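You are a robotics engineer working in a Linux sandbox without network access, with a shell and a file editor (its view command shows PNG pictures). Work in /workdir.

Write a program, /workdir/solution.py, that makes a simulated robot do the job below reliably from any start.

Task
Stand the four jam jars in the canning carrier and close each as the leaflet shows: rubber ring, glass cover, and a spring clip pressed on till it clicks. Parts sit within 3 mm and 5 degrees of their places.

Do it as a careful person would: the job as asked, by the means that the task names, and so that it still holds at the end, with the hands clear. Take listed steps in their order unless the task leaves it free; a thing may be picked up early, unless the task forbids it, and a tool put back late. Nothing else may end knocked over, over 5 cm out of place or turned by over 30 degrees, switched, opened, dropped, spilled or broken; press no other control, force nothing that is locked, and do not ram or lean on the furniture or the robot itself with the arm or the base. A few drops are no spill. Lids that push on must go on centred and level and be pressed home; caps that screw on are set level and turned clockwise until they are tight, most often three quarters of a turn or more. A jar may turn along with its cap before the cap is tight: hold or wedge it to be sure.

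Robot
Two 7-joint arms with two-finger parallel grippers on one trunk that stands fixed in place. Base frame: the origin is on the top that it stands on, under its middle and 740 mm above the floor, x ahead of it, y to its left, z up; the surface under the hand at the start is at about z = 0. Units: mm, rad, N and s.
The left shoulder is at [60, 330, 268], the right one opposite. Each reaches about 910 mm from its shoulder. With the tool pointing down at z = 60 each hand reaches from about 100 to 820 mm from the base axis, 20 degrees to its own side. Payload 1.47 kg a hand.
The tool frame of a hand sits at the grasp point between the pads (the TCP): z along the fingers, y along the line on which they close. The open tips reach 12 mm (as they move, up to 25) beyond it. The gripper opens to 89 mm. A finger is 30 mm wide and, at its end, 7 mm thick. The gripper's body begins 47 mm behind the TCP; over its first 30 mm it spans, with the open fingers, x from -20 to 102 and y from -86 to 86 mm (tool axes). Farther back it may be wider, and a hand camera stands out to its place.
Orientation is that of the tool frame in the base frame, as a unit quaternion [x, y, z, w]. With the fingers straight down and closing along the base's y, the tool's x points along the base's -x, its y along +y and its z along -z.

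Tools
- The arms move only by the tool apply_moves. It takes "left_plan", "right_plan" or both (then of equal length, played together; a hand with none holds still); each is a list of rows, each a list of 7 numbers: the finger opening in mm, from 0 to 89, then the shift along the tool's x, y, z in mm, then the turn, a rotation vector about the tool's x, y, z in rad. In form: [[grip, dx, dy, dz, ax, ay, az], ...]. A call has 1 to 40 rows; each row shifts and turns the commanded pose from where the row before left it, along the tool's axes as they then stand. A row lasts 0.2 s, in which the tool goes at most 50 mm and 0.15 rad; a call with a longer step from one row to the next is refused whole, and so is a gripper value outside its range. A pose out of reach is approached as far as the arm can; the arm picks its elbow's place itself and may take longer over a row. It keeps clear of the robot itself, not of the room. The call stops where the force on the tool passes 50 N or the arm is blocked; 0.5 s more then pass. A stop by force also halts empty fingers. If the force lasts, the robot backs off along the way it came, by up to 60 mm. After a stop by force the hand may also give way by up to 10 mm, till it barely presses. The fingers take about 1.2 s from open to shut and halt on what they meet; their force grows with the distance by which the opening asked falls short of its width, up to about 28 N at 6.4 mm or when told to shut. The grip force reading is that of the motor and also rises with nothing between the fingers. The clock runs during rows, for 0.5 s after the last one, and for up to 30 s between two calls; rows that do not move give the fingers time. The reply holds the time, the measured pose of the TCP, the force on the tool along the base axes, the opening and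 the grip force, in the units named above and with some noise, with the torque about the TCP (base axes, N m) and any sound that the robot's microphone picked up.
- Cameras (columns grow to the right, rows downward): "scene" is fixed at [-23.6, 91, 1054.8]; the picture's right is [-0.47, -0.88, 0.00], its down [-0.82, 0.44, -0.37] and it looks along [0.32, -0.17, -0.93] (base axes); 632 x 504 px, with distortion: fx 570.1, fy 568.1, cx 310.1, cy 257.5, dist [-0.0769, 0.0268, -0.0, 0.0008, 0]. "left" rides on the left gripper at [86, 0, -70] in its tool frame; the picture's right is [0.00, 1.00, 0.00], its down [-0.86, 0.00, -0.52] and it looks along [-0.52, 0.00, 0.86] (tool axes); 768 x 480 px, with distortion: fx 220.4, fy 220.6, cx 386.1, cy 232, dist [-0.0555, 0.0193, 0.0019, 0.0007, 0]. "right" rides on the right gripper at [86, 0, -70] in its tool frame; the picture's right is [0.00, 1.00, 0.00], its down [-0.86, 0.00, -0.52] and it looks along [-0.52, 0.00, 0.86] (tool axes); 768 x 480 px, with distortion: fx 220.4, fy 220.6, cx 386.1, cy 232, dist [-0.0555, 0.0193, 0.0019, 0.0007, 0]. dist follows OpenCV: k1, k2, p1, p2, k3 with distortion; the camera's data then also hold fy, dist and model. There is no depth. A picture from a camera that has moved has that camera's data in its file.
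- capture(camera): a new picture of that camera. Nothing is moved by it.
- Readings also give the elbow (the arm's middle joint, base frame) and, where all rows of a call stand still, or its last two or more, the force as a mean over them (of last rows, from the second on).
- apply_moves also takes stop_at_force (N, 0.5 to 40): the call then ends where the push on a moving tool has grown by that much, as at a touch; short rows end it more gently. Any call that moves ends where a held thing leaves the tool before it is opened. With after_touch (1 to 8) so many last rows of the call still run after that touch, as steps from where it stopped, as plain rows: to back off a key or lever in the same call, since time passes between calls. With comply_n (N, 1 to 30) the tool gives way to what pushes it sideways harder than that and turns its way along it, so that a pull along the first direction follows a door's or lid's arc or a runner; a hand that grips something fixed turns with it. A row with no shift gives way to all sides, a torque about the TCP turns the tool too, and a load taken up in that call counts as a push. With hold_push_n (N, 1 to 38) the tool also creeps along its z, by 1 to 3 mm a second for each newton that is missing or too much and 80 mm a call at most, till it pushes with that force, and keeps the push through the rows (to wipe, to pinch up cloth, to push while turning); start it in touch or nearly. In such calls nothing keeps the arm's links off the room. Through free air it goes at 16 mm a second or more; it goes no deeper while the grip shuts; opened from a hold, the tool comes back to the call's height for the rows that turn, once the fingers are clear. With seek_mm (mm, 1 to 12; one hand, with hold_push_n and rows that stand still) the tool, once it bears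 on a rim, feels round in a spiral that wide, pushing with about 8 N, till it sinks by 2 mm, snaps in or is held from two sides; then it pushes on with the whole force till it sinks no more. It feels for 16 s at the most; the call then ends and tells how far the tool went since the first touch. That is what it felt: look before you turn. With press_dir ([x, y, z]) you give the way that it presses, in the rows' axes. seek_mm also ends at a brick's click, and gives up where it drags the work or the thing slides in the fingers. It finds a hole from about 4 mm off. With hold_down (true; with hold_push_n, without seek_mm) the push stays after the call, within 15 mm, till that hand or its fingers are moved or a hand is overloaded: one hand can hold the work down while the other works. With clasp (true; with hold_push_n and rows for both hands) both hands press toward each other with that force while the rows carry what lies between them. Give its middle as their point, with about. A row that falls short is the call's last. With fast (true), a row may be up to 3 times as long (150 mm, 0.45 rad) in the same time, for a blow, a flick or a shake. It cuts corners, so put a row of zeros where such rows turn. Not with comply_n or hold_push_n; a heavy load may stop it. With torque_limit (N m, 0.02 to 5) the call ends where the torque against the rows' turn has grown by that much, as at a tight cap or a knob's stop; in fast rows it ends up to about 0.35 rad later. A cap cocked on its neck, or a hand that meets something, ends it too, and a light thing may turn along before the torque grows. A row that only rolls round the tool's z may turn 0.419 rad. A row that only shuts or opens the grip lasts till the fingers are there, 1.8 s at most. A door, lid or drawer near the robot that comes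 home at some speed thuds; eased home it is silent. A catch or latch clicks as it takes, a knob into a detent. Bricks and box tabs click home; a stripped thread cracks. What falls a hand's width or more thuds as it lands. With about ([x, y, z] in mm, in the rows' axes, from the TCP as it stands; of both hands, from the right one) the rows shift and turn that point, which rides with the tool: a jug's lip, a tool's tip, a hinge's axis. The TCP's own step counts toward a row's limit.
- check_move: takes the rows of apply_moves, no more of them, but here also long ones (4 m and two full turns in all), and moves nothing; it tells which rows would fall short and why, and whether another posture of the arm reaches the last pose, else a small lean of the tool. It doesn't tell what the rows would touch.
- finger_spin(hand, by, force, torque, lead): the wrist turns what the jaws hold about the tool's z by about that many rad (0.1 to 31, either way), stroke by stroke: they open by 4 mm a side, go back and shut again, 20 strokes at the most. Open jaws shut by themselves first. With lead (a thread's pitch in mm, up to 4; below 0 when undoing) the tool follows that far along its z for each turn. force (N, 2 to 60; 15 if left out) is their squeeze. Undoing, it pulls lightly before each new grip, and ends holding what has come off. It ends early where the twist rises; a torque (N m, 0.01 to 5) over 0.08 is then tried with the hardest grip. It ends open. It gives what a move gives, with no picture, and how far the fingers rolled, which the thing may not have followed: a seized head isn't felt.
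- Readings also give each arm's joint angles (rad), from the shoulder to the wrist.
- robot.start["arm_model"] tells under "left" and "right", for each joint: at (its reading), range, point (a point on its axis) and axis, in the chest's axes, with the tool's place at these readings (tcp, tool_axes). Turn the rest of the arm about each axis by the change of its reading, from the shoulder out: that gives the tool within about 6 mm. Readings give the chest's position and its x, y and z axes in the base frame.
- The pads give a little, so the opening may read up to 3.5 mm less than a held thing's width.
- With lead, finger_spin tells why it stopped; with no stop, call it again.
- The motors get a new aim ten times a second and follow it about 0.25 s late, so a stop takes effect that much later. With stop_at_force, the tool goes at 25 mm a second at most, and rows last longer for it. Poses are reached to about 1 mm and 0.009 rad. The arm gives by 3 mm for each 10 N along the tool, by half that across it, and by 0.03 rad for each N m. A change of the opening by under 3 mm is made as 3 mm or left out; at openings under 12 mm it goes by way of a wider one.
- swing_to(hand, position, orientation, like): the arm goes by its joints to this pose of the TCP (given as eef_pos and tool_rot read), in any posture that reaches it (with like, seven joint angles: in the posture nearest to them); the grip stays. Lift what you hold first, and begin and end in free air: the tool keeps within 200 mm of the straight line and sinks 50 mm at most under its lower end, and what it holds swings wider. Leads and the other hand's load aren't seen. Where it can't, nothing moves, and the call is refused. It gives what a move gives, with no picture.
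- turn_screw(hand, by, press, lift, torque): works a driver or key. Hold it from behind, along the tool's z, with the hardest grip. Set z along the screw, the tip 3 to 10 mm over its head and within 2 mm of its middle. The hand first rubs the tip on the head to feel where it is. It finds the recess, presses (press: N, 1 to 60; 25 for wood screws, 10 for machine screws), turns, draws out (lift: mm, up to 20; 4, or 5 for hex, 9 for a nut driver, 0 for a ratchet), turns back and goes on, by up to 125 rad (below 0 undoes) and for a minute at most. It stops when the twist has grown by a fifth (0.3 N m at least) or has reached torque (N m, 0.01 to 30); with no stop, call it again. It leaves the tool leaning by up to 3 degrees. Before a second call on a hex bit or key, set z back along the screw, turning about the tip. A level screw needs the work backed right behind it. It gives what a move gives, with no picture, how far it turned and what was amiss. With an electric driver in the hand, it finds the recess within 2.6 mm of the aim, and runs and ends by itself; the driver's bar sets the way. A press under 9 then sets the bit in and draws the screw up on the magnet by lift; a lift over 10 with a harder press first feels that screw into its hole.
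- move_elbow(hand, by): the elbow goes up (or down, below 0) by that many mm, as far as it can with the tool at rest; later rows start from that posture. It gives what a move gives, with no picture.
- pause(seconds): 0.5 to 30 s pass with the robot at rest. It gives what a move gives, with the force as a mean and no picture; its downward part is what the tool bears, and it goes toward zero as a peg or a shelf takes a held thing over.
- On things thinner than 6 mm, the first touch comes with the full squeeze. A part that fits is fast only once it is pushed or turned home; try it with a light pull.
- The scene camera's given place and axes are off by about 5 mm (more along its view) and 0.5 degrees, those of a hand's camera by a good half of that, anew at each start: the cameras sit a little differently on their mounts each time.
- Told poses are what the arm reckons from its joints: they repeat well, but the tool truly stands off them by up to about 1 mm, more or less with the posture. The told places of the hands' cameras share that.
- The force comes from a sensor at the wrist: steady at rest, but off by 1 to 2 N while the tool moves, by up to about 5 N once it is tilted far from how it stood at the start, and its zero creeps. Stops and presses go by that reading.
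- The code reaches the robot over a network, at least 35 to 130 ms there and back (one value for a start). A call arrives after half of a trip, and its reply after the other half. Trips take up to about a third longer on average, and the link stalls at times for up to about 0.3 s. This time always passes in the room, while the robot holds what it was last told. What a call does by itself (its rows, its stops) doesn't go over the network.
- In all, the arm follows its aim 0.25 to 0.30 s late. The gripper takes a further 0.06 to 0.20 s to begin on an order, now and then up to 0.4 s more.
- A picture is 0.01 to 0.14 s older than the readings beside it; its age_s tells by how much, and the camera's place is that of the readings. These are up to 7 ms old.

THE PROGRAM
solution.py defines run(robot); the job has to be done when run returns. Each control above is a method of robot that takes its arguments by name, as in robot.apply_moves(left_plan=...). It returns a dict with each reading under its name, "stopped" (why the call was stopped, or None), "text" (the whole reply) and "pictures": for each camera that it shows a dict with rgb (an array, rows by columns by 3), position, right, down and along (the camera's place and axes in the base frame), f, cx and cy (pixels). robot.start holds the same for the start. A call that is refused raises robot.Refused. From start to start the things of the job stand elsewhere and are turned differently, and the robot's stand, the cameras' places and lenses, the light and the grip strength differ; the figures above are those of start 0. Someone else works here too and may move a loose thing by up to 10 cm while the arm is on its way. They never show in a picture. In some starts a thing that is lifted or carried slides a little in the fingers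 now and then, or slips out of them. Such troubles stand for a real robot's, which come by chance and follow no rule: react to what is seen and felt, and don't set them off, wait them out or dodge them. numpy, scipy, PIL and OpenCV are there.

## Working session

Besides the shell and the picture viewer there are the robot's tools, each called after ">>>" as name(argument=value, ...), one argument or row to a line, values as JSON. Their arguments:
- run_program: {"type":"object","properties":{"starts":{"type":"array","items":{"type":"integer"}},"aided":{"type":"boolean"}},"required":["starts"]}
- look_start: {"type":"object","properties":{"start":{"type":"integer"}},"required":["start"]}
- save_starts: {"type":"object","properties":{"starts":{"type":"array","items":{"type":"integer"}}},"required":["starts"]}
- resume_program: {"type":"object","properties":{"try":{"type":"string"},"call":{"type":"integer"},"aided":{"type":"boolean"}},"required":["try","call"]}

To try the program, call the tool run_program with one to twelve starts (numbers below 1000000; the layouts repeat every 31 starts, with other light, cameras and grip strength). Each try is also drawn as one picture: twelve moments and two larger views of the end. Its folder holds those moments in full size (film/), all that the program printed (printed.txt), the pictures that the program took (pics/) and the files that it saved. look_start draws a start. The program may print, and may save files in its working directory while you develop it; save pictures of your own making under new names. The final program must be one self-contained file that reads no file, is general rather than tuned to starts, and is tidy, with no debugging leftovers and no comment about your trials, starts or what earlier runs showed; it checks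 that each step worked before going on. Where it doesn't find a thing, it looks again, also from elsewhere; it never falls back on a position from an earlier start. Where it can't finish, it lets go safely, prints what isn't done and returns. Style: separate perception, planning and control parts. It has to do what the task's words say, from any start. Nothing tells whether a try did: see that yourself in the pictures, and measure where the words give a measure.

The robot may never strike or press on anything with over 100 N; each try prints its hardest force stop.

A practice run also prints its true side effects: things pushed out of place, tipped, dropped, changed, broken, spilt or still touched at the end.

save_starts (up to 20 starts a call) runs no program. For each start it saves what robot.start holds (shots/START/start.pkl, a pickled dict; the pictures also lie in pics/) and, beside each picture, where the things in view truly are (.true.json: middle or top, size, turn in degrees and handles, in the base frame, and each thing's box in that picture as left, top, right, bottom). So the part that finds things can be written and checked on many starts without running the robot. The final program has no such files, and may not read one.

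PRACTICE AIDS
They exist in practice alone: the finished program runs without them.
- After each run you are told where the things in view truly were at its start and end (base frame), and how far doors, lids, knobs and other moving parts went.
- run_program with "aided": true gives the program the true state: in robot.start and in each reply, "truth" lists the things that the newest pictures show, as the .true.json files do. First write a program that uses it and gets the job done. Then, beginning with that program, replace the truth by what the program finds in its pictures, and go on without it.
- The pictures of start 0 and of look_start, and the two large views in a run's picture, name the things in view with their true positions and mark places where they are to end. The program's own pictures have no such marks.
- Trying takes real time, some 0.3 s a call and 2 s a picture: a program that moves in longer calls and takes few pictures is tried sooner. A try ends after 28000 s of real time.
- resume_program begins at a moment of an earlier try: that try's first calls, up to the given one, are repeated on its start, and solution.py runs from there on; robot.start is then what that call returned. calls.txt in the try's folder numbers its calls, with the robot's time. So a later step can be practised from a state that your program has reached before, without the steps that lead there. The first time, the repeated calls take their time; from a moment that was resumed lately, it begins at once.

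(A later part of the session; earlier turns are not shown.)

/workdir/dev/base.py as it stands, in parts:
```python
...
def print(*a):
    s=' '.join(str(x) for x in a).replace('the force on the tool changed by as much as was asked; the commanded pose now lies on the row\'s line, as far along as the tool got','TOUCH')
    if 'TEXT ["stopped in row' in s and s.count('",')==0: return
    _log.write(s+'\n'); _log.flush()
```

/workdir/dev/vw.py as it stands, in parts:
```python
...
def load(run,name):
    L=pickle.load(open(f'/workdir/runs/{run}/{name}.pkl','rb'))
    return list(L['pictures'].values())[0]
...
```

```bash
cd /workdir; cat src/g_job.py
```

```text
# ======================================================================================
# The job
# ======================================================================================

# Where the left hand goes to look over the bench (x, y, z, turn); the right hand mirrors it.
OVERVIEW = [(380, 90, 330, 175), (380, 290, 330, -150), (380, 290, 330, -90),
            (340, 300, 330, -35), (410, 190, 330, 15), (360, 60, 330, 30)]
CLOSER_LOOKS = [(220, 120, 220, -20), (330, 30, 220, -60), (520, 60, 220, 140), (600, 200, 220, -170),
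                (520, 330, 220, -120), (430, 560, 220, -100), (260, 620, 220, -50), (260, 620, 220, 20)]
MOST_MOVES, MOST_TROUBLES, MOST_LOOKS, MOST_RESCUES = 40, 10, 5, 4  # for each kind of part
FARTHEST_FALL = 200
# How far a part may seem to sit from its place, in mm and degrees. A cover that is felt to be home is centred by the
# jar's neck, more exactly than glass can be measured.
GOOD_FIT, FAIR_FIT, COVER_FIT = (2.2, 3.5), (3.0, 5.0), (4.0, 5.0)


class Job:
    def __init__(self, robot):
        self.world = World()
        self.planner = Planner(robot.start, self.world)
        self.arms = {hand: Arm(robot, hand, self.planner) for hand in HANDS}
        self.misses = []  # spots at which a part was looked for in vain
        self.corrections = 0

    def arm(self, hand):
        """Gets the other arm out of the way, so that this one can work."""
        if self.planner.working != hand:
            self.park(other(hand))
            self.planner.working = hand
        return self.arms[hand]

    def park(self, hand):
        arm = self.arms[hand]
        try:
            arm.travel(*self.planner.parking[hand])
        except Trouble:
            arm.rise(80)
            arm.travel(*self.planner.parking[hand])
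        self.planner.rest(hand, arm.posture)

    def hands_in_turn(self):
        return sorted(HANDS, key=lambda hand: hand != self.planner.working)

    # ---- getting to know the bench

    def survey(self, stations):
        views = []
        for hand in self.hands_in_turn():
            arm, side = self.arm(hand), 1 if hand == "left" else -1
            arm.fingers(88)
            for x, y, z, turn in stations:
                poses = [shift(x + more, side * y, z) @ spin(side * turn) @ DOWNWARD for more in (0, 50, -50)]
                views.append(arm.look_from(np.array(poses)))
        return [view.past(self.world.load()) for view in views if view]

    def calibrate_cameras(self, carrier):
        """Calibrates both cameras on the carrier, which stands near the given pose; tells whether that worked."""
        self.world.carrier = Thing(CARRIER, carrier)
        for hand in self.hands_in_turn():
            for height, turns in ((160, (100, 0, -100)), (130, (-50, 50, 150))):
                pose = calibrate(self.arm(hand).look_around(carrier[:2, 3], height, turns), carrier)
                if pose is not None:
                    carrier = self.world.carrier.pose = pose
                    break
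            else:
                return False
        return True

    def get_bearings(self):
        for stations in (OVERVIEW, OVERVIEW + CLOSER_LOOKS, OVERVIEW):
            views = self.survey(stations)
            learn_bench_colour(views)
            self.world.room = find_backdrop(views) or self.world.room
            carrier = spot_carrier(views)
            if carrier is not None and self.calibrate_cameras(carrier):
                self.world.room = find_backdrop(views) or self.world.room
                if not self.find_loose_parts(views):
                    self.find_loose_parts(views + self.survey(CLOSER_LOOKS))
                return
        raise Trouble("the carrier was not found")

    def take_stock(self, views):
        """Finds all loose parts anew; a missing one is looked for in the carrier, then from nearer by and farther off."""
        for _ in range(MOST_RESCUES):
            if self.find_loose_parts(views, FARTHEST_FALL):
                return
            kind = next(filter(self.world.missing, STEPS))
            fallen = self.world.unseen(kind) and self.find_fallen(kind)
            if not (fallen and self.rescue(fallen)):
                break
            views = self.survey(OVERVIEW)
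        self.find_loose_parts(views + self.survey(CLOSER_LOOKS))

    def is_new(self, part):
        """Whether a part that seems to be there has not been gone for in vain before; a single miss may be chance."""
        return sum(np.linalg.norm(part.middle - spot) < 20 for spot in self.misses) < 2

    def find_loose_parts(self, views, farthest=np.inf):
        """Looks for parts up to a distance from where things have been seen; tells whether all are accounted for."""
        world, chart = self.world, Chart(views, *BENCH)
        world.loose = [part for part in world.loose if part.stack is not None]
        for kind in STEPS:
            world.on_bench += [thing.middle for thing in world.things()]
            if world.unseen(kind):
                self.gather(chart, kind, farthest)
            if kind is RING and not world.rack:
                world.rack = [Thing(RACK, part.pose @ shift(z=-RACK_TOP)) for part in world.loose
                              if part.kind is RING and part.pose[2, 3] > RACK_TOP / 2]
        world.on_bench += [thing.middle for thing in world.things()]
        return not any(map(world.unseen, STEPS))

    def gather(self, chart, kind, farthest):
        """Notes the loose parts of one kind; where the chart leaves a doubt, a hand goes and looks."""
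        world, looked_at = self.world, []

        def is_plausible(part):
            taken = looked_at + [known.middle for known in world.loose if known.kind.name == kind.name]
            return (self.is_new(part) and self.planner.is_free(part) and world.remoteness(part.middle) < farthest
                    and all(np.linalg.norm(part.middle - spot) > 40 for spot in taken))

        for part, sure in find_parts(chart, kind.name, is_plausible, lambda part: world.remoteness(part.middle)):
            spot = part.middle
            if sure or (self.examine(self.arm(self.planner.hand_for(spot)), part) and is_plausible(part)):
                world.loose.append(part)
            else:
                looked_at.append(spot)
            if not world.unseen(kind) or len(looked_at) == MOST_LOOKS:
                return

    def examine(self, arm, part, views=()):
        """Looks at a part from several sides, and notes how it lies; tells whether it is there at all."""
        views = [*views, *arm.look_around(part.middle, part.pose[2, 3] + part.kind.top + 120, (70, 0, -70))]
        found = identify(views, part) if views else None
        if found:
            (part.kind, part.pose), part.examined = found, True
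        else:
            self.misses += [part.middle] * (2 if views else 1)
        return bool(found)

    # ---- taking a part

    def sight(self, arm, part, expected):
        """Measures a part that the hand is going for; one that lies otherwise than expected calls for a new plan."""
        view = arm.look()
        pose = measure([view], part.kind, expected)
        if pose is None or (apart(pose, expected) > 4.5 and not part.examined):
            arm.rise(np.clip(140 - arm.aim[2, 3], 0, 80))
            if not part.examined and self.examine(arm, part, [view]):
                raise Replan(f"a {part.kind.name} is not quite where it was seen")
            self.misses += [part.middle] * part.examined
            raise Trouble(f"a {part.kind.name} is not where it was seen")
        if part.kind is COVER and part.stack is None and is_upturned(view, pose):
            part.kind, part.pose = UPTURNED_COVER, pose
            raise Replan("a cover lies upside down")
        return pose

    def pick(self, arm, visit, grip):
        part, pose = visit.target, visit.pose
        arm.fingers(grip.opening)
        arm.travel(visit.hover, visit.posture)
        over_ring = 2 * (part.kind is COVER and part.stack is not None)
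        for height in (part.kind.top - grip.floor + 6, over_ring):
            pose = self.sight(arm, part, pose)
            arm.descend(shift(z=height) @ pose @ grip.hold)
        view = arm.look()
        closer = measure([view], part.kind, pose, reach=2, turn=3)
        part.pose = pose if closer is None else closer
        # The pads centre the part and square it up between them; along them it stays where it is.
        x, _, z, _ = (inv(view.tool) @ part.pose @ grip.hold)[:, 3]
        if not arm.grasp(part.kind, grip, grip.hold @ shift(-x, 0, -z)):
            self.misses.append(part.middle)
            raise Trouble(f"the fingers missed a {part.kind.name}")
        self.world.loose.remove(part)
        arm.rise(part.kind.hover)
        self.check_hold(arm)

    def check_hold(self, arm):
        """Notes how the part sits in the hand, and gives the view past it."""
        view = arm.look()
        pose = measure_in_hand(view, arm.kind, view.tool @ inv(arm.hold))
        if pose is not None:
            arm.hold = inv(pose) @ view.tool
        return view.past(placed_balls(view.tool @ inv(arm.hold), arm.kind.bulk))

    # ---- putting it down

    def sight_seat(self, views, place):
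        """Measures the carrier and what the part is to go on, and gives the part's place as seen from here."""
        past_load = [view.past(self.world.load()) for view in views]
        for thing, seeing in zip([self.world.carrier, *place.stack[-1:]], (past_load, views)):
            pose = measure(seeing, thing.kind, thing.pose, 5, 3)
            if pose is None:
                raise Trouble(f"the {thing.kind.name} is not where it was seen")
            thing.pose = pose
        return self.world.seat(place.stack, place.kind).pose

    def put_in_place(self, arm, visit, grip):
        place, kind, views = visit.target, arm.kind, []
        turn = inv(place.pose) @ visit.pose
        for height in (kind.rim + 13, kind.rim + 8):
            views.append(self.check_hold(arm))
            seat = self.sight_seat(views, place)
            arm.descend(shift(z=height) @ seat @ turn @ arm.hold)
        if not arm.feel_home(seat @ turn @ arm.hold):
            raise Trouble(f"a {kind.name} did not go home in its place")
        arm.release(grip.opening, kind.hover)
        if kind is CLIP:
            place.stack.append(Thing(kind, seat, stack=place.stack))
        else:
            self.inspect(arm, replace(place, pose=seat))

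    def inspect(self, arm, place):
        """Measures a part that has been let go in its place; one that sits badly is noted as still loose."""
        kind, views = place.kind, [arm.look()]
        limits = COVER_FIT if kind is COVER else GOOD_FIT if self.corrections < 4 else FAIR_FIT
        for turns in ((), (70, -70)):
            views += arm.look_around(place.middle, 190, turns)
            pose = measure(views, kind, place.pose, reach=8, turn=15)
            if pose is not None and np.less(misfit(pose, place.pose), limits).all():
                place.stack.append(Thing(kind, pose, stack=place.stack))
                return
        if pose is None:
            raise Trouble(f"a {kind.name} is not in its place")
        self.world.loose.append(Thing(kind, pose, stack=place.stack))
        self.corrections += 1

    def put_on_bench(self, arm, visit, grip):
        kind = visit.target.kind
        self.check_hold(arm)
        goal = visit.pose @ grip.let_go @ arm.hold
        arm.descend(shift(z=7) @ goal)
        arm.set_down(goal, grip.beyond)
        arm.release(grip.opening, kind.hover)
        pose = measure([arm.look()], kind, visit.pose)
        self.world.loose.append(replace(visit.target, pose=visit.pose if pose is None else pose, cost=0))

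    # ---- getting out of trouble

    def free_hand(self, move):
        """Gets the working hand clear; tells whether it held a part and could put that down on the bench."""
        arm = self.arms[self.planner.working]
        if arm.kind:
            try:
                visit = self.planner.way_back(move)
                arm.rise(np.clip(max(move.pick.hover[2, 3], move.place.hover[2, 3]) - arm.aim[2, 3], 0, arm.kind.hover))
                arm.travel(visit.hover, visit.posture)
                self.put_on_bench(arm, visit, replace(move.grip, let_go=np.eye(4)))
                return True
            except Trouble:
                arm.put_down_here()
        arm.release(max(arm.opening, move.grip.opening), np.clip(150 - arm.aim[2, 3], 0, 110))
        return False

    def check_carrier(self, arm, overview):
        """Measures the carrier anew, also if it has been moved."""
        for guess in (self.world.carrier.pose, spot_carrier(overview)):
            if guess is not None:
                guess = shift(*guess[:3, 3]) @ spin(heading(self.world.carrier.pose))
                views = arm.look_around(guess[:2, 3], 190, (70, -70))
                pose = locate_carrier([view.past(self.world.load()) for view in views], guess)
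                if pose is not None:
                    self.world.move_carrier(pose)
                    return

    def search_places(self, arm, kind):
        """Looks whether a part has got to one of the open places; it is then taken up again and put there properly."""
        self.world.loose = [part for part in self.world.loose if part.stack is None]
        for place in self.world.open_places(kind):
            pose = find_in_place(arm.look_around(place.middle, 190, (-70, 70)), place)
            if pose is not None and self.is_new(place):
                self.world.loose.append(replace(place, pose=pose))

    def find_fallen(self, kind):
        """A part of this kind that has fallen into the carrier or against it, or None."""
        carrier = self.world.carrier
        arm = self.arm(self.planner.hand_for(carrier.middle))
        views = [view.past(self.world.load()) for side in range(0, 360, 90) if kind in WIRES
                 for view in arm.look_around((carrier.pose @ spin(side) @ shift(55))[:2, 3], 175, (70, -70))]
        return find_stray(views, kind, self.world) if views else None

    def rescue(self, part):
        """Tries to get a part that no usual grip can take out on to the open bench; tells whether there was a way to try."""
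        kind, pose, move = part.kind, part.pose, self.planner.rescue(part)
        if move is None:
            return False
        arm, grip, opening = self.arm(move.hand), move.grip, move.grip.opening
        with contextlib.suppress(Trouble):
            arm.fingers(opening)
            arm.travel(move.pick.hover, move.pick.posture)
            for tool in (move.pick.hover @ shift(z=-35), pose @ grip.hold @ shift(z=-35), pose @ grip.hold):
                arm.descend(tool)
            if arm.grasp(kind, grip, grip.hold) and not arm.glide(move.pick.hover, 5, touch=10):
                arm.travel(move.place.hover, move.place.posture)
                arm.put_down_here()
                opening = max(opening, 50)
        self.planner.shun(move.hand, move.pick.hover)
        arm.release(opening, 0)
        arm.glide(arm.aim @ shift(z=-35))
        arm.rise(max(0, 150 - arm.aim[2, 3]))
        return True

    def dislodge(self, kind):
        """Rescues the parts for which there is no move; one that is out of reach altogether may be no part at all."""
        for part in [part for part in self.world.loose if part.kind.name == kind.name]:
            self.world.loose.remove(part)
            if not (kind in PINCHES and self.rescue(Thing(kind, part.pose @ AS_IT_STANDS.get(part.kind, np.eye(4))))):
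                self.misses += [part.middle] * 2

    def recover(self, move, kind):
        """Looks at everything anew; at the carrier too if the hand had got as far as that."""
        at_carrier = apart(self.arms[self.planner.working].pose, self.world.carrier.pose) < 150
        put_back = self.free_hand(move)
        views = self.survey(OVERVIEW)
        if at_carrier:
            self.check_carrier(self.arm(move.hand), views)
            if not put_back:
                self.search_places(self.arm(move.hand), kind)
        self.take_stock(views)

    # ---- the steps

    def next_move(self, kind):
        move = None if any(self.world.stacks) else self.planner.early_move()
        for attempt in range(4):
            if attempt > 1:
                self.dislodge(kind)
            if attempt:
                self.planner.shunned.clear()
                self.take_stock(self.survey(OVERVIEW))
            move = move or self.planner.next_move(*self.world.work_for(kind))
            if move:
                return move
        raise Trouble(f"no {kind.name} was found that can be brought to its place")

    def carry_out(self, move):
        arm = self.arm(move.hand)
        if not self.planner.can_carry(move):
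            raise Replan("there is no free way for the part")
        self.pick(arm, move.pick, move.grip)
        arm.travel(move.place.hover, move.place.posture)
        put = self.put_on_bench if move.place.target.stack is None else self.put_in_place
        put(arm, move.place, move.grip)
        self.planner.shunned.clear()

    def fill(self, kind):
        """Puts a part of this kind in each of the four places."""
        troubles, self.misses = 0, []
        for _ in range(MOST_MOVES):
            move = self.next_move(kind)
            try:
                self.carry_out(move)
            except Replan:
                self.free_hand(move)
            except Trouble:
                troubles += 1
                self.recover(move, kind)
                if troubles == MOST_TROUBLES and self.world.missing(kind):
                    raise
            if not self.world.missing(kind):
                return
        raise Trouble(f"the {kind.name}s took too many moves")

    def true_up(self):
        """Pressing on the clips may have jolted a ring round; its jar is then turned half of that back, by its clip."""
        world = self.world
        views = self.arm(self.planner.working).look_around(world.carrier.middle, 175, (100, 30, -30, -100))
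        for stack in world.stacks:
            _, ring, _, clip = stack
            place = world.seat(stack, RING).pose
            askew = wrap(heading(measure_tab(views, ring.pose)) - heading(place))
            move = abs(askew) > FAIR_FIT[1] - 2 and cheapest(self.planner.moves([clip], [clip]))
            if move:
                arm = self.arm(move.hand)
                arm.fingers(move.grip.opening)
                arm.travel(move.pick.hover, move.pick.posture)
                arm.descend(shift(z=0.5) @ move.pick.pose @ move.grip.hold)
                arm.fingers(move.grip.width - 5)
                arm.glide(arm.aim @ spin(np.clip(askew / 2, -3.5, 3.5)))
                arm.release(move.grip.opening, CLIP.hover)

    def work(self):
        self.get_bearings()
        for kind in STEPS:
            if kind is RING:
                self.planner.choose_tab_turn()
            self.fill(kind)
        self.true_up()

    def withdraw(self):
        try:
            self.park(self.planner.working)
        except Trouble:
            self.arms[self.planner.working].rise(60)


def run(robot):
    job = Job(robot)
    try:
        job.work()
    except Trouble as trouble:
        missing = ", ".join(f"{job.world.missing(kind)} of the {kind.name}s" for kind in STEPS if job.world.missing(kind))
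        print(f"Not done, because {trouble}. Not in place: {missing or 'nothing'}.")
    job.withdraw()
```

```bash
cd /workdir; cat dev/hooks.py dev/live.py dev/drops.py dev/drop_plan.txt; cat lg ov; ls runs | tail -12; ls runs/027_start153
```

```text
# ---- development hooks ----
import os, pickle, time, sys, json, builtins, traceback
_log=open('log.txt','w'); _t0=time.time(); _REC=[]; TRUTH={}
def log(*a):
    _log.write(' '.join(str(np.round(x,2).tolist()) if isinstance(x,(np.ndarray,float,np.floating)) else str(x) for x in a)+'\n'); _log.flush()
class Spy:
    "records the calls and keeps the truth"
    def __init__(s,r): s.r=r; s.start=r.start; s.Refused=r.Refused; s.n=0; s.state=r.start; s.tag=''; s.truth=r.start.get('truth')
    def __getattr__(s,name):
        f=getattr(s.r,name)
        def g(**k):
            s.n+=1
            try: L=f(**k)
            except s.Refused as e: log(s.n,name,'REFUSED',e,k); raise
            if name=='capture':
                s.truth=L.get('truth'); _REC.append(dict(n=s.n,cam=k['camera'],tag=s.tag,truth=s.truth,state={a:b for a,b in s.state.items() if a not in('pictures','arm_model','truth','text')}))
                pickle.dump(_REC,open('rec.pkl','wb')); log(s.n,'capture',k['camera'],s.tag)
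            elif 't' in L:
                s.state=L; h=k.get('hand') or ('left' if 'left_plan' in k else 'right')
                x=''
                if name=='swing_to': x=f"dq {np.abs(np.array(L[h+'_joint angles'])-k['like']).max():.2f} q {L[h+'_joint angles']}"
                log(s.n,name[:5],h[0],L[h+'_eef_pos'],'F',L[h+'_contact_force'],'w',L[h+'_grip_width'],L[h+'_gripper_force'],'t',L['t'],round(time.time()-_t0),x,('STOP '+L['stopped'][:120]) if L['stopped'] else '',L.get('heard',''))
            return L
        return g
def from_truth(t):
    x,y,z=t['centre']; n=t['name']; a=t['yaw']; z0=t['foot_top_z'][0]
    if 'carrier' in n: return Thing(CARRIER,shift(x,y)@spin(a))
    if 'jar' in n: return Thing(JAR,shift(x,y,z0))
    if 'cover' in n: return Thing(COVER,shift(x,y,z0))
    if 'sealing' in n: return Thing(RING,shift(x,y,z0)@spin(a+90)@shift(4))
    if 'clip' in n: return Thing(LYING_CLIP,shift(x,y,0)@spin(a+90)@shift(18.5))
class HullRoom:
    def __init__(s,things,m=200):
        pts=np.array([t.pose[:2,3] for t in things]+[(60,330),(60,-330),(-200,330),(-200,-330)],np.float32)
        from scipy.spatial import ConvexHull
        s.m=m; s.eq=ConvexHull(pts).equations; s.rings=np.array([t.pose[:2,3] for t in things if t.kind is RING])
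    def gaps(s,b): return s.m-(b[...,:2]@s.eq[:,:2].T+s.eq[:,2]).max(-1)-b[...,3]
    def bare_around(s,p): return np.minimum(40-(p@s.eq[:,:2].T+s.eq[:,2]).max(-1), np.abs(p[:,None]-s.rings).max(-1).min(1)-42)
def start_number(): return int(os.getcwd().split('start')[-1])
def shots_truth(i):
    out={}
    for c in ('scene','left','right'):
        for t in json.load(open(f'/workdir/shots/{i%31}/pics/000_{c}.true.json'))['things']: out[(t['name'],tuple(t['centre']))]=t
    return list(out.values())
def note(*a): pass
def lean(pose): return np.degrees(np.arccos(np.clip(pose[..., 2, 2], -1, 1)))
_run=run; SPY=None; _NOTES=[]; _KN=('JAR','RING','COVER','CLIP','LYING_CLIP','CARRIER','UPTURNED_COVER','UPTURNED_CLIP'); _QUIET=[0]
def _near(kind,pose):
    T=[t for t in SPY.truth or [] if {'ring':'sealing'}.get(kind.name,kind.name) in t['name']]
    return min(T,key=lambda t:np.linalg.norm(np.array(t['centre'])-_centre(kind,pose)),default=None)
def _centre(kind,pose): return carry(pose,[{JAR:(0,0,37.5),RING:(-4,0,1.5),COVER:(0,0,6),UPTURNED_COVER:(0,0,6),LYING_CLIP:(-18.5,0,7),CLIP:(0,0,18.5),UPTURNED_CLIP:(0,0,18.5),CARRIER:(0,0,32.5)}[kind]])[0]
_fit=fit
def fit(views,outline,guess,leeway):
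    pose,score=_fit(views,outline,guess,leeway)
    ks=[k for k in OUTLINES if OUTLINES[k] is outline or SEATED_OUTLINES[k] is outline]
    if ks and not _QUIET[0] and views:
        kind=ks[0]; what='see ' if not leeway[2] else 'tip ' if any(leeway[3:5]) else 'wide' if leeway[2]>3 else 'hand'; d=inv(guess)@pose; t=_near(kind,pose)
        e='' if t is None else 'err %s'%np.round(_centre(kind,pose)-t['centre'],1).tolist()+(' yaw %.0f'%wrap(heading(pose)-t['yaw'],90) if kind.turns!=ANY_TURN else '')+(' tilt %s'%t['tilt'] if t['tilt'] else '')
        log('   ',what,kind.name,'s',score,'d',d[:3,3].round(1),Rotation.from_matrix(d[:3,:3]).as_rotvec(degrees=True).round(1)[1:],e)
        _NOTES.append(dict(what=what,kind=[k for k in _KN if globals()[k] is kind][0],seated=outline is not OUTLINES[kind],rec=len(_REC)-1,guess=guess,pose=pose,score=score,nv=len(views),leeway=leeway,truth=t)); pickle.dump(_NOTES,open('notes.pkl','wb'))
    return pose,score
def _wrap(cls,name):
    def deco(f):
        old=getattr(cls,name); setattr(cls,name,lambda *a,**k:f(old,*a,**k))
    return deco
@_wrap(Job,'find_loose_parts')
def _(old,job,views,*a):
    _QUIET[0]=1; r=old(job,views,*a); _QUIET[0]=0; w=job.world
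    log('STOCK',r,[(t.kind.name+'S'*(t.kind is CLIP)+'U'*(t.kind is UPTURNED_CLIP),*t.middle.round().astype(int).tolist(),int(t.pose[2,3]),round(heading(t.pose))) for t in w.loose],'carrier',w.carrier.pose[:2,3],heading(w.carrier.pose),'leaflet',getattr(w.room,'foot',np.eye(4))[:2,3])
    pickle.dump({h:x.camera.correction for h,x in job.arms.items()},open('cal.pkl','wb')); SPY.tag='work'; return r
@_wrap(Job,'next_move')
def _(old,job,*a):
    t=time.process_time(); m=old(job,*a)
    log('MOVE',m.hand,m.pick.target.kind.name+'U'*(m.pick.target.kind in(UPTURNED_CLIP,UPTURNED_COVER)),m.pick.pose[:3,3].round(),'->','seat' if m.place.target.stack is not None else 'spot',m.place.pose[:3,3].round(),'tilt',round(180-lean(m.grip.hold)),'w',m.grip.width,'cost',m.cost,'cpu',time.process_time()-t)
    return m
@_wrap(Planner,'next_move')
def _(old,p,*a):
    m=old(p,*a)
    if not m: log('NOMOVE',[(t.kind.name,t.middle.round().tolist()) for t in a[0]])
    return m
@_wrap(Job,'examine')
def _(old,job,arm,part,*a):
    k=lambda:[n for n in _KN if globals()[n] is part.kind][0]; was=k(),part.middle.round(); q=_QUIET[0]; _QUIET[0]=0; r=old(job,arm,part,*a); _QUIET[0]=q
    log('EXAM',*was,'->',*((k(),part.middle.round(),'z',part.pose[2,3],'lean',lean(part.pose)) if r else ['nothing'])); return r
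@_wrap(Trouble,'__init__')
def _(old,e,*a): old(e,*a); log('TROUBLE',*a or ['moved'])
@_wrap(Job,'inspect')
def _(old,job,arm,place):
    n=len(place.stack); want=place.pose; old(job,arm,place); r=True
    if len(place.stack)>n: p=place.stack[-1].pose; log('PLACED',place.kind.name,(inv(want)@p)[:2,3],wrap(heading(p)-heading(want)))
    else: log('ASKEW' if r else 'ABSENT',place.kind.name)
    return r
@_wrap(Arm,'glide')
def _(old,a,goal,*b,**k):
    r=old(a,goal,*b,**k)
    if not r: log('      aim',(a.pose[:3,3]-goal[:3,3]).round(1),np.degrees(np.linalg.norm(Rotation.from_matrix((inv(goal)@a.pose)[:3,:3]).as_rotvec())))
    return r
@_wrap(Arm,'set_down')
def _(old,a,*b,**k):
    r=old(a,*b,**k); log('HIGH',a.kind.name,r); return r
@_wrap(Arm,'press')
def _(old,a):
    n=len(SPY.forces); r=old(a); log('PRESS',a.clicked,'max',max(SPY.forces[n:])); return r
@_wrap(Arm,'_take')
def _(old,a,r):
    SPY.forces.append(r[a.hand+'_contact_force'][2]); return old(a,r)
def run(robot):
    global SPY
    SPY=Spy(robot); SPY.tag='survey'; SPY.forces=[]; pickle.dump({k:v for k,v in robot.start.items() if k!='pictures'},open('start.pkl','wb'))
    try: _run(SPY)
    except Exception: log(traceback.format_exc()); print(traceback.format_exc()[-600:])
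    log('END cpu',time.process_time())
_find_stray=find_stray
def find_stray(views,kind,world):
    n=len(_REC); t=time.process_time(); found=_find_stray(views,kind,world); pose=found and found.pose
    pickle.dump(dict(n=n,nv=len(views),kind=kind.name,carrier=world.carrier.pose,stacks=[[(p.kind.name,p.pose) for p in s] for s in world.stacks],
        loose=[([k for k in _KN if globals()[k] is p.kind][0],p.pose,p.stack is not None) for p in world.loose],bench=[v.camera.bench_colour for v in views][:1]),open(f'stray{n}.pkl','wb'))
    t2=None if pose is None else _near(kind,pose)
    log('STRAY',kind.name,n,len(views),'cpu',time.process_time()-t,*(['none'] if pose is None else [_centre(kind,pose),'lean',lean(pose),'truth',t2 and (t2['centre'],t2['tilt'])])); return found
@_wrap(EdgeCloud,'search')
def _(old,c,wire):
    r=old(c,wire); log('   cloud',r[1],r[0][:3,3]); return r
@_wrap(Planner,'rescue')
def _(old,p,part):
    t=time.process_time(); m=old(p,part); log('RESCUE',*([m.hand,'w',m.grip.width,'lean',180-lean(m.pick.hover),'cost',m.cost] if m else ['none']),'cpu',time.process_time()-t); return m
@_wrap(Arm,'grasp')
def _(old,a,*b):
    r=old(a,*b); log('GRASP',r,a.width); return r
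_measure_tab=measure_tab
def measure_tab(views,ring):
    p=_measure_tab(views,ring); t=_near(RING,p); log('TAB',heading(p),'was',heading(ring),'truth',t and wrap(t['yaw']+90,180)); return p
@_wrap(Job,'true_up')
def _(old,job):
    global FAIR_FIT
    keep=FAIR_FIT
    if os.path.exists('/workdir/dev/force_true_up'): FAIR_FIT=(3,2.8)
    log('TRUEUP want',wrap(heading(job.world.carrier.pose)+job.world.tab_turn,180)); old(job); FAIR_FIT=keep
    if SPY.truth is not None:
        job.arm(job.planner.working).look_around(job.world.carrier.middle,190,(0,))
        log('AFTER',[(t['name'][-4:],np.round(t['centre'][:2]).astype(int).tolist(),round(wrap(t['yaw']+90,180),1)) for t in SPY.truth if t['name'][-4:] in('ring','clip')])

# ---- deliberate drops over the carrier (stress test) ----
_PLAN=eval(open('/workdir/dev/drop_plan.txt').read()).get(start_number(),{})
_DICE=np.random.default_rng(start_number()); _DROPPED={}
def _truth_of(name): return [(t['name'][-6:],np.round(t['centre']).astype(int).tolist(),round(t['yaw']),t['tilt']) for t in SPY.truth or [] if name in t['name']]
@_wrap(Job,'put_in_place')
def _(old,job,arm,visit,grip):
    kind=arm.kind; key=(kind.name,4-job.world.missing(kind))
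    if key[1] in _PLAN.get(kind.name,()) and key not in _DROPPED:
        _DROPPED[key]=1
        c=job.world.carrier.middle; at=(arm.aim@inv(arm.hold))[:2,3]
        a=np.arctan2(*(at-c)[::-1])+_DICE.choice([-1,1])*_DICE.uniform(.4,1.0); to=c+_DICE.uniform(55,95)*np.array([np.cos(a),np.sin(a)]); d=to-at; d*=min(1,80/np.linalg.norm(d))
        arm.glide(shift(*d,_DICE.uniform(5,40))@arm.aim)
        log('DROP',kind.name,(arm.aim@inv(arm.hold))[:3,3],'carrier',c,heading(job.world.carrier.pose))
        o=arm.opening; arm.kind=arm.hold=None
        w=inv(arm.aim)[:3,:3]@np.r_[_DICE.normal(0,4,2),0]
        arm._play([[grip.opening+6,*w,0,0,0]]*2+[[grip.opening+6,*-w,0,0,0]]*2); arm.opening=grip.opening+6
        arm.look(); log('LANDED',_truth_of({'ring':'seal'}.get(kind.name,kind.name)))
        raise Trouble(f'a {kind.name} slipped out (dropped)')
    return old(job,arm,visit,grip)
{131:dict(ring=(1,),cover=(2,),clip=(3,)),134:dict(ring=(2,),cover=(3,),clip=(2,)),135:dict(cover=(1,),clip=(1,3)),136:dict(ring=(3,),clip=(0,2))}
#!/bin/bash
# lg run from to : compact log
sed -n "$2,$3p" /workdir/runs/$1/log.txt | sed -E 's/ q \[.*\]//; s/ t [0-9.]+ [0-9]+//; s/, /,/g; s/  +/ /g; s/apply/a/; s/capture (left|right) (work|survey)/cap/; s/STOP stopped in row ([0-9]+).*/STOP\1/; s/-0\.0([],])/0\1/g; s/\.0([], ])/\1/g; s/ w ([0-9.]+) [0-9.]+/ w\1/' | awk '/^ aim/{printf " %s", $0; next} {printf "\n%s", $0} END{print ""}' | cut -c1-${4:-130}
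#!/usr/bin/env python3
"ov pattern : one line a run"
import sys,glob,re
for f in sorted(glob.glob('/workdir/runs/'+sys.argv[1]+'/log.txt'),key=lambda f:(f.split('_start')[0],int(f.split('start')[1].split('/')[0]))):
    out=[]; t=''
    for n,l in enumerate(open(f),1):
        w=l.split()
        if not w: continue
        m=re.search(r' t ([0-9.]+) ([0-9]+)',l); t=m.groups() if m else t
        if w[0]=='MOVE':
            tilt=w[w.index('tilt')+1]; out.append('| '+w[2][:2]+'U'*(w[2][-1]=='U')+w[1][0].upper()+(tilt if tilt!='0' else '')+('>' if 'spot' in w else ''))
        elif w[0]=='HIGH' and float(w[2])>{'clip':8}.get(w[1],1): out.append('h%.1f'%float(w[2]))
        elif w[0]=='PRESS': out.append(('P' if w[1]=='True' else 'NOCLICK')+'%.0f'%float(w[3]))
        elif w[0]=='PLACED':
            x,y,a=map(float,re.findall(r'-?[0-9.]+',l)); d=(x*x+y*y)**.5
            out.append('ok'+('%.1f'%d if d>1.4 else '')+('a%.0f'%a if abs(a)>2 else ''))
        elif w[0] in('TROUBLE','NOMOVE','ASKEW','ABSENT','Traceback') or 'REFUSED' in w: out.append('<%d %s>'%(n,' '.join(w[w[0]=='TROUBLE':])[:44]))
        elif w[0]=='STOCK' and w[1]=='False': out.append('<%d short>'%n)
        elif w[0]=='EXAM': out.append('<%d ex %s>'%(n,''.join(w[1:w.index('->')+2]).replace('.0','').lower()))
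        elif w[0] in('STRAY','RESCUE'): out.append('<%d %s>'%(n,' '.join(w)[:40]))
        elif w[0]=='END': out.append('END')
    print(f.split('/')[3],t,' '.join(out).replace(' ok |','').replace('| ',''))
026_start124
026_start128
026_start129
026_start130
027_start131
027_start134
027_start135
027_start136
027_start139
027_start140
027_start150
027_start153
cal.pkl
calls.txt
film.png
log.txt
notes.pkl
printed.txt
rec.pkl
solution.py
start.pkl
```

```bash
cd /workdir; ./lg 027_start153 1170 1335 190
```

```text
  aim [0.3,0.3,-0.3] 0.14
584 a l [174.5,99.9,134.7] F [-0.5,-0.3,-0.2] w20.8   aim [0.4,0.1,0.3] 0.14
585 a l [174.7,99.6,132.5] F [-0.5,-0.2,-0.3] w20.8   aim [0.6,-0.2,-0.4] 0.14
586 a l [174.4,99.9,131.3] F [-0.5,-0.3,-0.4] w20.8   aim [0.3,0.1,-0.1] 0.14
587 a l [174.4,99.7,130.2] F [-0.5,-0.4,-0.3] w20.8   aim [0.3,-0.1,0.3] 0.18
588 a l [174.7,99.6,127.9] F [-0.6,-0.3,-0.2] w20.8   aim [0.6,-0.2,-0.5] 0.14
589 a l [174.6,99.8,126.6] F [-0.6,-0.3,-0.2] w20.8   aim [0.5,0,-0.3] 0.18
590 a l [174.3,100,125.7] F [-0.5,-0.2,-0.3] w20.8   aim [0.2,0.2,0.3] 0.18
591 a l [174.6,99.7,123.5] F [-0.5,-0.4,-0.2] w20.8   aim [0.5,-0.1,-0.4] 0.14
592 a l [174.5,99.7,122.5] F [-0.7,-0.3,-0.2] w20.8   aim [0.4,-0.1,0.1] 0.14
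593 a l [174.5,99.8,121.4] F [-0.6,-0.3,-0.3] w20.8   aim [0.4,0,0.5] 0.14
594 a l [174.6,99.7,119.1] F [-0.4,-0.5,-0.1] w20.8   aim [0.5,-0.1,-0.3] 0.18
595 a l [174.7,99.6,118.6] F [-0.6,-0.3,1.7] w20.8   aim [0.6,-0.2,0.7] 0.07
596 a l [174.8,99.4,118.6] F [-0.7,0,2.8] w20.8   aim [0.7,-0.4,1.4] 0.07
HIGH clip 1.72
597 a l [175.2,99,118.4] F [-1,0.7,7.1] w20.8   aim [1.1,-0.8,3.2] 0.18
598 a l [175.2,99.1,118.4] F [-1.2,0.6,10.5] w20.8   aim [1.6,-1.3,5.2] 0.27
599 a l [174.9,98.6,118.2] F [-0.4,2.9,14.9] w20.8   aim [2,-2.4,7] 0.27
600 a l [174.5,99.4,117.3] F [-1.1,2.1,16.8] w20.8 snap  aim [1.9,-3.2,8.1] 0.37
601 a l [174.4,99.8,117.4] F [-0.3,-0.6,0.5] w20.8   aim [0.3,0,0.1] 0.18
602 a l [174.4,99.8,117.4] F [-0.7,-0.2,0.3] w20.8 
PRESS True max 16.8
603 a l [174.4,99.8,117.4] F [-0.6,-0.4,-0.1] w31.6 
604 a l [174.3,99.6,191.8] F [-0.8,-0.5,-0.5] w31.6   aim [0.2,-0.2,-0.5] 0.18
MOVE left clip [104,-240,0] -> spot [385,165,0] tilt 55 w 61 cost 3.62 cpu 4.27
605 a l [174.2,99.8,191.9] F [-0.7,-0.3,-0.2] w76 
606 swing l [120.3,-216.1,91] F [1.3,0.1,0.8] w76 dq 0.02 
607 a l [120.5,-215.8,91.1] F [1.3,0.3,0.5] w76 
608 cap
 see clip s 0.44 d [5.1,0.9,0] [0,1.3] err [-1.2,-1.5,0] yaw -0 tilt 90
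609 a l [120,-215.6,140.1] F [1,0.2,0.4] w76   aim [-0.3,0.2,0.1] 0.17
610 swing l [60.1,-115.2,133.8] F [-0.9,-0.5,-0.1] w76 dq 0.13 
611 a l [60.3,-115.2,133.7] F [-0.9,-0.4,0] w76 
612 cap
613 swing l [105.2,-130.8,133.8] F [-0.8,-0.4,-0.1] w76 dq 0.16 
614 a l [105,-130.6,133.7] F [-0.8,-0.4,0] w76 
615 cap
616 swing l [150.3,-156.3,133.6] F [-0.8,-0.5,-0.2] w76 dq 0.04 
617 a l [150,-156.2,133.6] F [-0.7,-0.4,-0.2] w76 
618 cap
 see clip s 0.38 d [3.8,1.1,0] [0,1.4] err [-47.3,-244.4,-75] yaw -23
 wide clip s 0.38 d [-0.1,-0.1,-2.4] [0,-0.2] err [-47.3,-244.3,-74.4] yaw -23
 hand clip s 0.38 d [0,0.1,-0.1] [0,0.2] err [-47.3,-244.3,-74.4] yaw -23
 tip clip s 0.38 d [0.2,0.1,0.2] [-0.9,0.1] err [-47.4,-244.4,-74.5] yaw -23
 see clip s 0.38 d [1.6,-0.1,0] [0,7.8] err [-47.3,-244.3,-75] yaw -23
 wide clip s 0.38 d [0,-0.1,-2.4] [0,-0.2] err [-47.3,-244.3,-74.4] yaw -23
 hand clip s 0.38 d [0,0,0.1] [0,0] err [-47.3,-244.2,-74.4] yaw -23
 tip clip s 0.38 d [0.1,0.2,0.2] [-0.5,0.1] err [-47.3,-244.3,-74.4] yaw -23
EXAM LYING_CLIP [114,-225] -> LYING_CLIP [112,-229] z 0 lean 0.0
TROUBLE a clip is not quite where it was seen
619 a l [150,-156.2,133.6] F [-0.7,-0.4,-0.3] w76 
620 a l [150.1,-156.3,150.2] F [-0.7,-0.4,-0.4] w76   aim [0.4,-0.1,0.2] 0.2
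MOVE left clip [103,-244,0] -> spot [385,165,0] tilt 55 w 61 cost 3.65 cpu 5.16
621 a l [150.1,-156.3,149.9] F [-0.7,-0.3,-0.2] w76 
622 swing l [139.6,-99.7,150.7] F [-0.6,-0.6,-0.2] w76 dq 0.01 
623 swing l [118.3,-219.5,90.5] F [1.1,0.7,0.4] w76 dq 0.06 
624 a l [118.2,-219.5,90.9] F [1.2,0.7,0.4] w76 
625 cap
 see clip s 0.45 d [1.4,-0.3,0] [0,0] err [-1.3,-1.5,0] yaw -0 tilt 90
626 a l [117.8,-220,44.1] F [1.4,0.6,0.6] w76   aim [0.3,0.2,-0.1] 0.21
627 cap
 see clip s 0.54 d [0.2,0,0] [0,-0.3] err [-1.3,-1.6,0] yaw -0 tilt 90
628 a l [117.9,-220.8,25.4] F [1.3,0.8,0.6] w76   aim [0.4,-0.4,-0.3] 0.12
629 cap
 see clip s 0.56 d [-0.2,0.1,0] [0,0.2] err [-1.2,-1.5,0] yaw -0 tilt 90
630 a l [117.9,-220.8,25.5] F [1.4,0.8,1.1] w61.6 
GRASP True 61.6
631 a l [117.3,-220.2,90.5] F [1.2,0.6,0.4] w61.6   aim [-0.2,0.2,-0.2] 0.14
632 cap
 hand clip s 0.5 d [0.1,0.4,0.2] [0,0] err [-1,-1.3,0.1] yaw -0 tilt 90
 wide clip s 0.5 d [0.2,0.4,0.3] [0,0] err [-1,-1.3,0.3] yaw -0 tilt 90
 tip clip s 0.5 d [0.6,0.4,0.9] [-2.1,0] err [-1.1,-1.5,0.2] yaw -0 tilt 90
633 swing l [398.2,157.8,185] F [-0.1,-0.3,-0.3] w61.6 dq 0.02 
634 swing l [401.5,155.4,104.2] F [0,-0.5,-0.4] w61.6 dq 0.01 
635 a l [401.3,155.4,104.5] F [-0.2,-0.2,-0.2] w61.6 
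636 cap
 hand clip s 0.18 d [-1.4,-1.4,0.8] [0,0] err [209.1,62.7,15.1] yaw -36
 wide clip s 0.18 d [-1.5,-1.3,1.2] [0,0] err [209.5,62.6,15.3] yaw -36
 tip clip s 0.19 d [-1.6,-1.3,1.4] [0.3,0] err [209.8,62.4,15.4] yaw 32
637 a l [401.1,156.9,32.9] F [-0.3,-0.2,-0.1] w61.6   aim [-0.1,0.1,-0.7] 0.17
638 a l [401.3,157,31.9] F [-0.3,-0.3,-0.2] w61.6   aim [0.1,0.2,-0.2] 0.17
639 a l [401.7,156.9,30.4] F [-0.2,-0.3,-0.2] w61.6   aim [0.5,0.1,-0.2] 0.17
640 a l [401.7,156.7,29.3] F [-0.1,-0.4,-0.1] w61.6   aim [0.5,-0.1,0.2] 0.06
641 a l [402,156.6,27.9] F [-0.8,0.2,2.4] w61.6   aim [0.8,-0.2,0.3] 0.12
HIGH clip 1.34
642 a l [401.9,156.6,26.8] F [-0.1,-0.4,-0.2] w75.7 
643 a l [401.6,157.1,101.7] F [-0.3,-0.7,-0.4] w75.7   aim [0.4,0.3,-0.9] 0.21
644 cap
 see clip s 0.37 d [-1.1,0.7,0] [0,0.7] err [-1.6,0.2,-0.5] yaw 1
MOVE left clip [384,166,0] -> seat [245,0,63] tilt 0 w 21.6 cost 0.21 cpu 0.03
645 a l [401.9,157,101.6] F [0,-0.4,-0.3] w32.4 
646 swing l [384.1,166.2,128.6] F [-0.7,-0.4,-0.6] w32.4 dq 0.01 
647 a l [384.3,166.1,128.5] F [-0.6,-0.2,-0.1] w32.4 
648 cap
 see clip s 0.51 d [1.8,0.5,0] [0,-0.2] err [211.2,65.7,-63.5] yaw -21
649 a l [385.5,165.7,68.7] F [-0.6,-0.3,-0.1] w32.4   aim [-0.7,0,0.5] 0.16
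650 cap
 see clip s 0.49 d [0.1,-0.7,0] [0,-0.8] err [0,-0.9,-0.5] yaw -0
651 a l [385.3,165,54.2] F [-0.6,-0.3,-0.1] w32.4   aim [-0.7,-0.1,0.7] 0.28
652 cap
 see clip s 0.46 d [-0.2,0,0] [0,-0.3] err [-0.2,-0.8,-0.5] yaw -1
653 a l [385.2,165,54] F [-0.6,-0.3,-0.1] w21.2 
GRASP True 21.2
654 a l [384.8,165.1,128.8] F [-0.5,-0.3,-0.4] w21.2   aim [-1.2,0,0.3] 0.18
655 cap
 hand clip s 0.42 d [1,0.4,0.5] [0,0] err [210.7,63.7,11.8] yaw -21
 wide clip s 0.44 d [1.4,0.4,0.8] [0,0] err [211.1,63.5,12.1] yaw -21
 tip clip s 0.44 d [1,0.5,1.3] [0.8,0] err [211,63.7,12.5] yaw -21
656 swing l [244.6,-0.1,192.3] F [-0.7,-0.2,-0.1] w21.2 dq 0.03 
657 a l [245.5,0.3,191.3] F [-0.5,-0.1,-0.2] w21.2 
658 cap
 hand clip s 0.46 d [0.2,-1.3,0.6] [0,0] err [84,-17.3,74.9] yaw 0
 wide clip s 0.46 d [1.1,-1,1.7] [0,0] err [84.1,-18.1,76] yaw 0
 tip clip s 0.46 d [-1.6,0.2,-1.9] [-0.9,0] err [85.8,-15.4,72.4] yaw 0
 see carrier s 0.33 d [0.5,-0.6,0] [0,0] err [-0.5,-1.8,-0.5] yaw -0
 see cover s -0.06 d [-2.2,-4.7,0] [0,0] err [82.1,-12.3,0]
TROUBLE the cover is not where it was seen
659 a l [245.5,0.3,191.3] F [-0.6,-0.1,-0.2] w21.2   aim [0.1,0,-0.2] 0.11
660 swing l [384.6,166.6,128.9] F [-0.6,-0.7,0.2] w21.2 dq 0.01 
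661 a l [384.6,166.1,128.5] F [-0.6,-0.2,-0.2] w21.2 
662 cap
 hand clip s 0.43 d [0.2,1.1,-0.2] [0,0] err [210.8,64.5,12] yaw -20
 wide clip s 0.43 d [0.2,1.2,-0.1] [0,0] err [210.8,64.5,12] yaw -20
 tip clip s 0.43 d [-0.3,1.2,0.5] [1.5,0] err [210.7,64.6,12.6] yaw -20
663 a l [384,166.3,59.4] F [-0.4,-0.1,-0.1] w21.2   aim [-0.2,0.5,-1] 0.26
664 a l [384,166.2,58.3] F [-0.5,-0.2,-0.2] w21.2   aim [-0.2,0.4,-0.6] 0.26
665 a l [384.2,166.3,57] F [-0.4,-0.1,-0.2] w21.2   aim [0,0.5,-0.4] 0.26
666 a l [384.4,166.1,56] F [-0.5,-0.3,-0.1] w21.2   aim [0.2,0.3,0.1] 0.26
```

```bash
cd /workdir; cat > dev/tl.py <<'E'
"tl RUN name : timeline of the truth of things whose name holds 'name' (only changes)"
import sys,pickle,numpy as np
R=pickle.load(open(f'/workdir/runs/{sys.argv[1]}/rec.pkl','rb')); name=sys.argv[2]; lo,hi=(map(int,sys.argv[3].split('-')) if len(sys.argv)>3 else (0,99999))
seen=[]
for r in R:
    for t in r['truth'] or []:
        if name in t['name']:
            c=np.array(t['centre'])
            if not any(np.linalg.norm(c-s)<2.5 for s in seen):
                seen.append(c)
                if lo<=r['n']<=hi: print(r['n'],t['name'],c.round(1).tolist(),'yaw',t['yaw'],'tilt',t['tilt'])
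E
python3 dev/tl.py 027_start153 cover 380-700; cat runs/027_start153/printed.txt | tail -20; grep -n "MOVE\|PLACED\|PRESS\|STOP" runs/027_start153/log.txt | sed -n 1,80p | cut -c1-170
```

```text
388 glass cover [317.0, 512.0, 66.0] yaw 122.0 tilt 0
392 glass cover [247.0, 1.0, 142.0] yaw 38.0 tilt 0
394 glass cover [246.0, 1.0, 99.0] yaw 38.0 tilt 0
405 glass cover [246.0, 1.0, 82.0] yaw 38.0 tilt 0
416 glass cover [534.0, -56.0, 65.0] yaw -55.0 tilt 0
420 glass cover [175.0, 100.0, 141.0] yaw -64.0 tilt 0
422 glass cover [175.0, 99.0, 99.0] yaw -64.0 tilt 0
433 glass cover [175.0, 99.0, 82.0] yaw -64.0 tilt 0
448 glass cover [202.0, 296.0, 66.0] yaw 150.0 tilt 0
451 glass cover [259.0, 84.0, 142.0] yaw 155.0 tilt 0
453 glass cover [262.0, 88.0, 98.0] yaw 156.0 tilt 0
464 glass cover [261.0, 88.0, 82.0] yaw 156.0 tilt 0
608 glass cover [210.0, 50.0, 11.0] yaw 175.0 tilt 0
Not done, because the fingers missed a clip. Not in place: 2 of the clips.
67:MOVE left jar [452.0, 103.0, 0.0] -> seat [260.0, 85.0, 5.0] tilt 0 w 54 cost 0.39 cpu 0.74
147:PLACED jar [-0.9, 0.1] 0.0
148:MOVE left jar [448.0, 329.0, 0.0] -> seat [162.0, 14.0, 5.0] tilt 0 w 54 cost 0.55 cpu 0.18
229:PLACED jar [-1.7, -0.2] 0.0
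230:MOVE left jar [495.0, 421.0, 0.0] -> seat [175.0, 98.0, 5.0] tilt 0 w 54 cost 0.97 cpu 0.13
312:PLACED jar [0.15, -0.3] 0.0
313:MOVE left jar [224.0, 529.0, 0.0] -> seat [245.0, 1.0, 5.0] tilt 0 w 54 cost 1.07 cpu 0.08
395:PLACED jar [0.75, -0.6] 0.0
396:MOVE left ring [286.0, -243.0, 15.0] -> seat [161.0, 12.0, 73.0] tilt 8 w 10 cost 6.62 cpu 0.53
471:PLACED ring [-0.65, -0.2] 2.11
472:MOVE left ring [376.0, -244.0, 15.0] -> seat [246.0, 1.0, 73.0] tilt 20 w 10 cost 8.33 cpu 0.39
538:PLACED ring [-1.25, -0.45] 1.11
539:MOVE left ring [295.0, -166.0, 15.0] -> seat [175.0, 99.0, 73.0] tilt 8 w 10 cost 2.94 cpu 0.26
604:PLACED ring [-0.75, -0.5] 1.11
605:MOVE left ring [376.0, -153.0, 15.0] -> seat [260.0, 84.0, 73.0] tilt 8 w 10 cost 3.02 cpu 0.09
670:PLACED ring [-0.55, 0.25] 0.89
671:MOVE left cover [332.0, 400.0, 0.0] -> seat [161.0, 14.0, 76.0] tilt 0 w 55 cost 1.24 cpu 0.43
734:PLACED cover [1.05, -0.8] 0.0
735:MOVE left cover [317.0, 510.0, 0.0] -> seat [246.0, 1.0, 76.0] tilt 0 w 55 cost 1.48 cpu 0.36
797:PLACED cover [1.05, -0.7] 0.0
798:MOVE left cover [535.0, -54.0, 0.0] -> seat [175.0, 99.0, 76.0] tilt 0 w 55 cost 1.65 cpu 0.22
859:PLACED cover [1.3, -0.55] 0.0
860:MOVE right cover [203.0, 294.0, 0.0] -> seat [260.0, 85.0, 76.0] tilt 0 w 55 cost 2.99 cpu 0.11
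924:PLACED cover [-1.8, 0.65] 0.0
925:MOVE right clip [509.0, -222.0, 0.0] -> spot [505.0, -120.0, 0.0] tilt 55 w 61 cost 4.38 cpu 5.63
970:MOVE left clip [505.0, -120.0, 0.0] -> seat [161.0, 15.0, 63.0] tilt 0 w 21.6 cost 1.22 cpu 0.05
1067:PRESS True max 19.8
1071:MOVE left clip [386.0, -51.0, 0.0] -> spot [445.0, 90.0, 0.0] tilt 55 w 61 cost 3.0 cpu 5.53
1117:MOVE left clip [443.0, 89.0, 0.0] -> seat [174.0, 98.0, 63.0] tilt 0 w 21.6 cost 0.19 cpu 0.04
1209:PRESS True max 16.8
1213:MOVE left clip [104.0, -240.0, 0.0] -> spot [385.0, 165.0, 0.0] tilt 55 w 61 cost 3.62 cpu 4.27
1243:MOVE left clip [103.0, -244.0, 0.0] -> spot [385.0, 165.0, 0.0] tilt 55 w 61 cost 3.65 cpu 5.16
1289:MOVE left clip [384.0, 166.0, 0.0] -> seat [245.0, 0.0, 63.0] tilt 0 w 21.6 cost 0.21 cpu 0.03
1426:MOVE left clip [385.0, 166.0, 0.0] -> seat [246.0, 0.0, 63.0] tilt 0 w 21.6 cost 0.22 cpu 0.03
1565:MOVE left clip [383.0, 164.0, 0.0] -> seat [246.0, 1.0, 63.0] tilt 0 w 21.6 cost 0.22 cpu 0.03
1702:MOVE left clip [382.0, 164.0, 0.0] -> seat [246.0, 1.0, 63.0] tilt 0 w 21.6 cost 0.21 cpu 0.03
1841:MOVE left clip [381.0, 164.0, 0.0] -> seat [246.0, 1.0, 63.0] tilt 0 w 21.6 cost 0.21 cpu 0.03
1978:MOVE left clip [379.0, 164.0, 0.0] -> seat [246.0, 2.0, 63.0] tilt 0 w 21.6 cost 0.21 cpu 0.04
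2117:MOVE left clip [378.0, 166.0, 0.0] -> seat [246.0, 2.0, 63.0] tilt 0 w 21.6 cost 0.22 cpu 0.03
2256:MOVE left clip [376.0, 165.0, 0.0] -> seat [246.0, 2.0, 63.0] tilt 0 w 21.6 cost 0.22 cpu 0.04
2305:1260 apply l [375.6, 165.7, 54.1] F [-1.3, -1.2, -0.2] w 21.2 27.8 t 1621.8 3591  STOP stopped in row 1 (left hand): the force on the tool passed its limit at 50 N (
2307:1261 apply l [377.0, 164.4, 53.7] F [-0.9, -1.0, -0.1] w 21.2 27.6 t 1622.9 3593  STOP stopped in row 3 (left hand): the force on the tool changed by as much as was 
2308:1262 apply l [375.6, 165.6, 53.5] F [-1.2, -1.4, 0.3] w 21.2 28.0 t 1623.9 3595  STOP stopped in row 2 (left hand): the force on the tool changed by as much as was a
2382:MOVE left clip [246.0, 1.0, 63.0] -> seat [246.0, 3.0, 63.0] tilt 0 w 21.6 cost 0.41 cpu 0.03
2408:MOVE left clip [236.0, -3.0, 63.0] -> seat [246.0, 3.0, 63.0] tilt 0 w 21.6 cost 0.61 cpu 0.02
2498:MOVE left clip [246.0, 1.0, 63.0] -> seat [246.0, 3.0, 63.0] tilt 0 w 21.6 cost 0.41 cpu 0.02
2524:MOVE left clip [235.0, -3.0, 63.0] -> seat [246.0, 3.0, 63.0] tilt 0 w 21.6 cost 0.64 cpu 0.02
```

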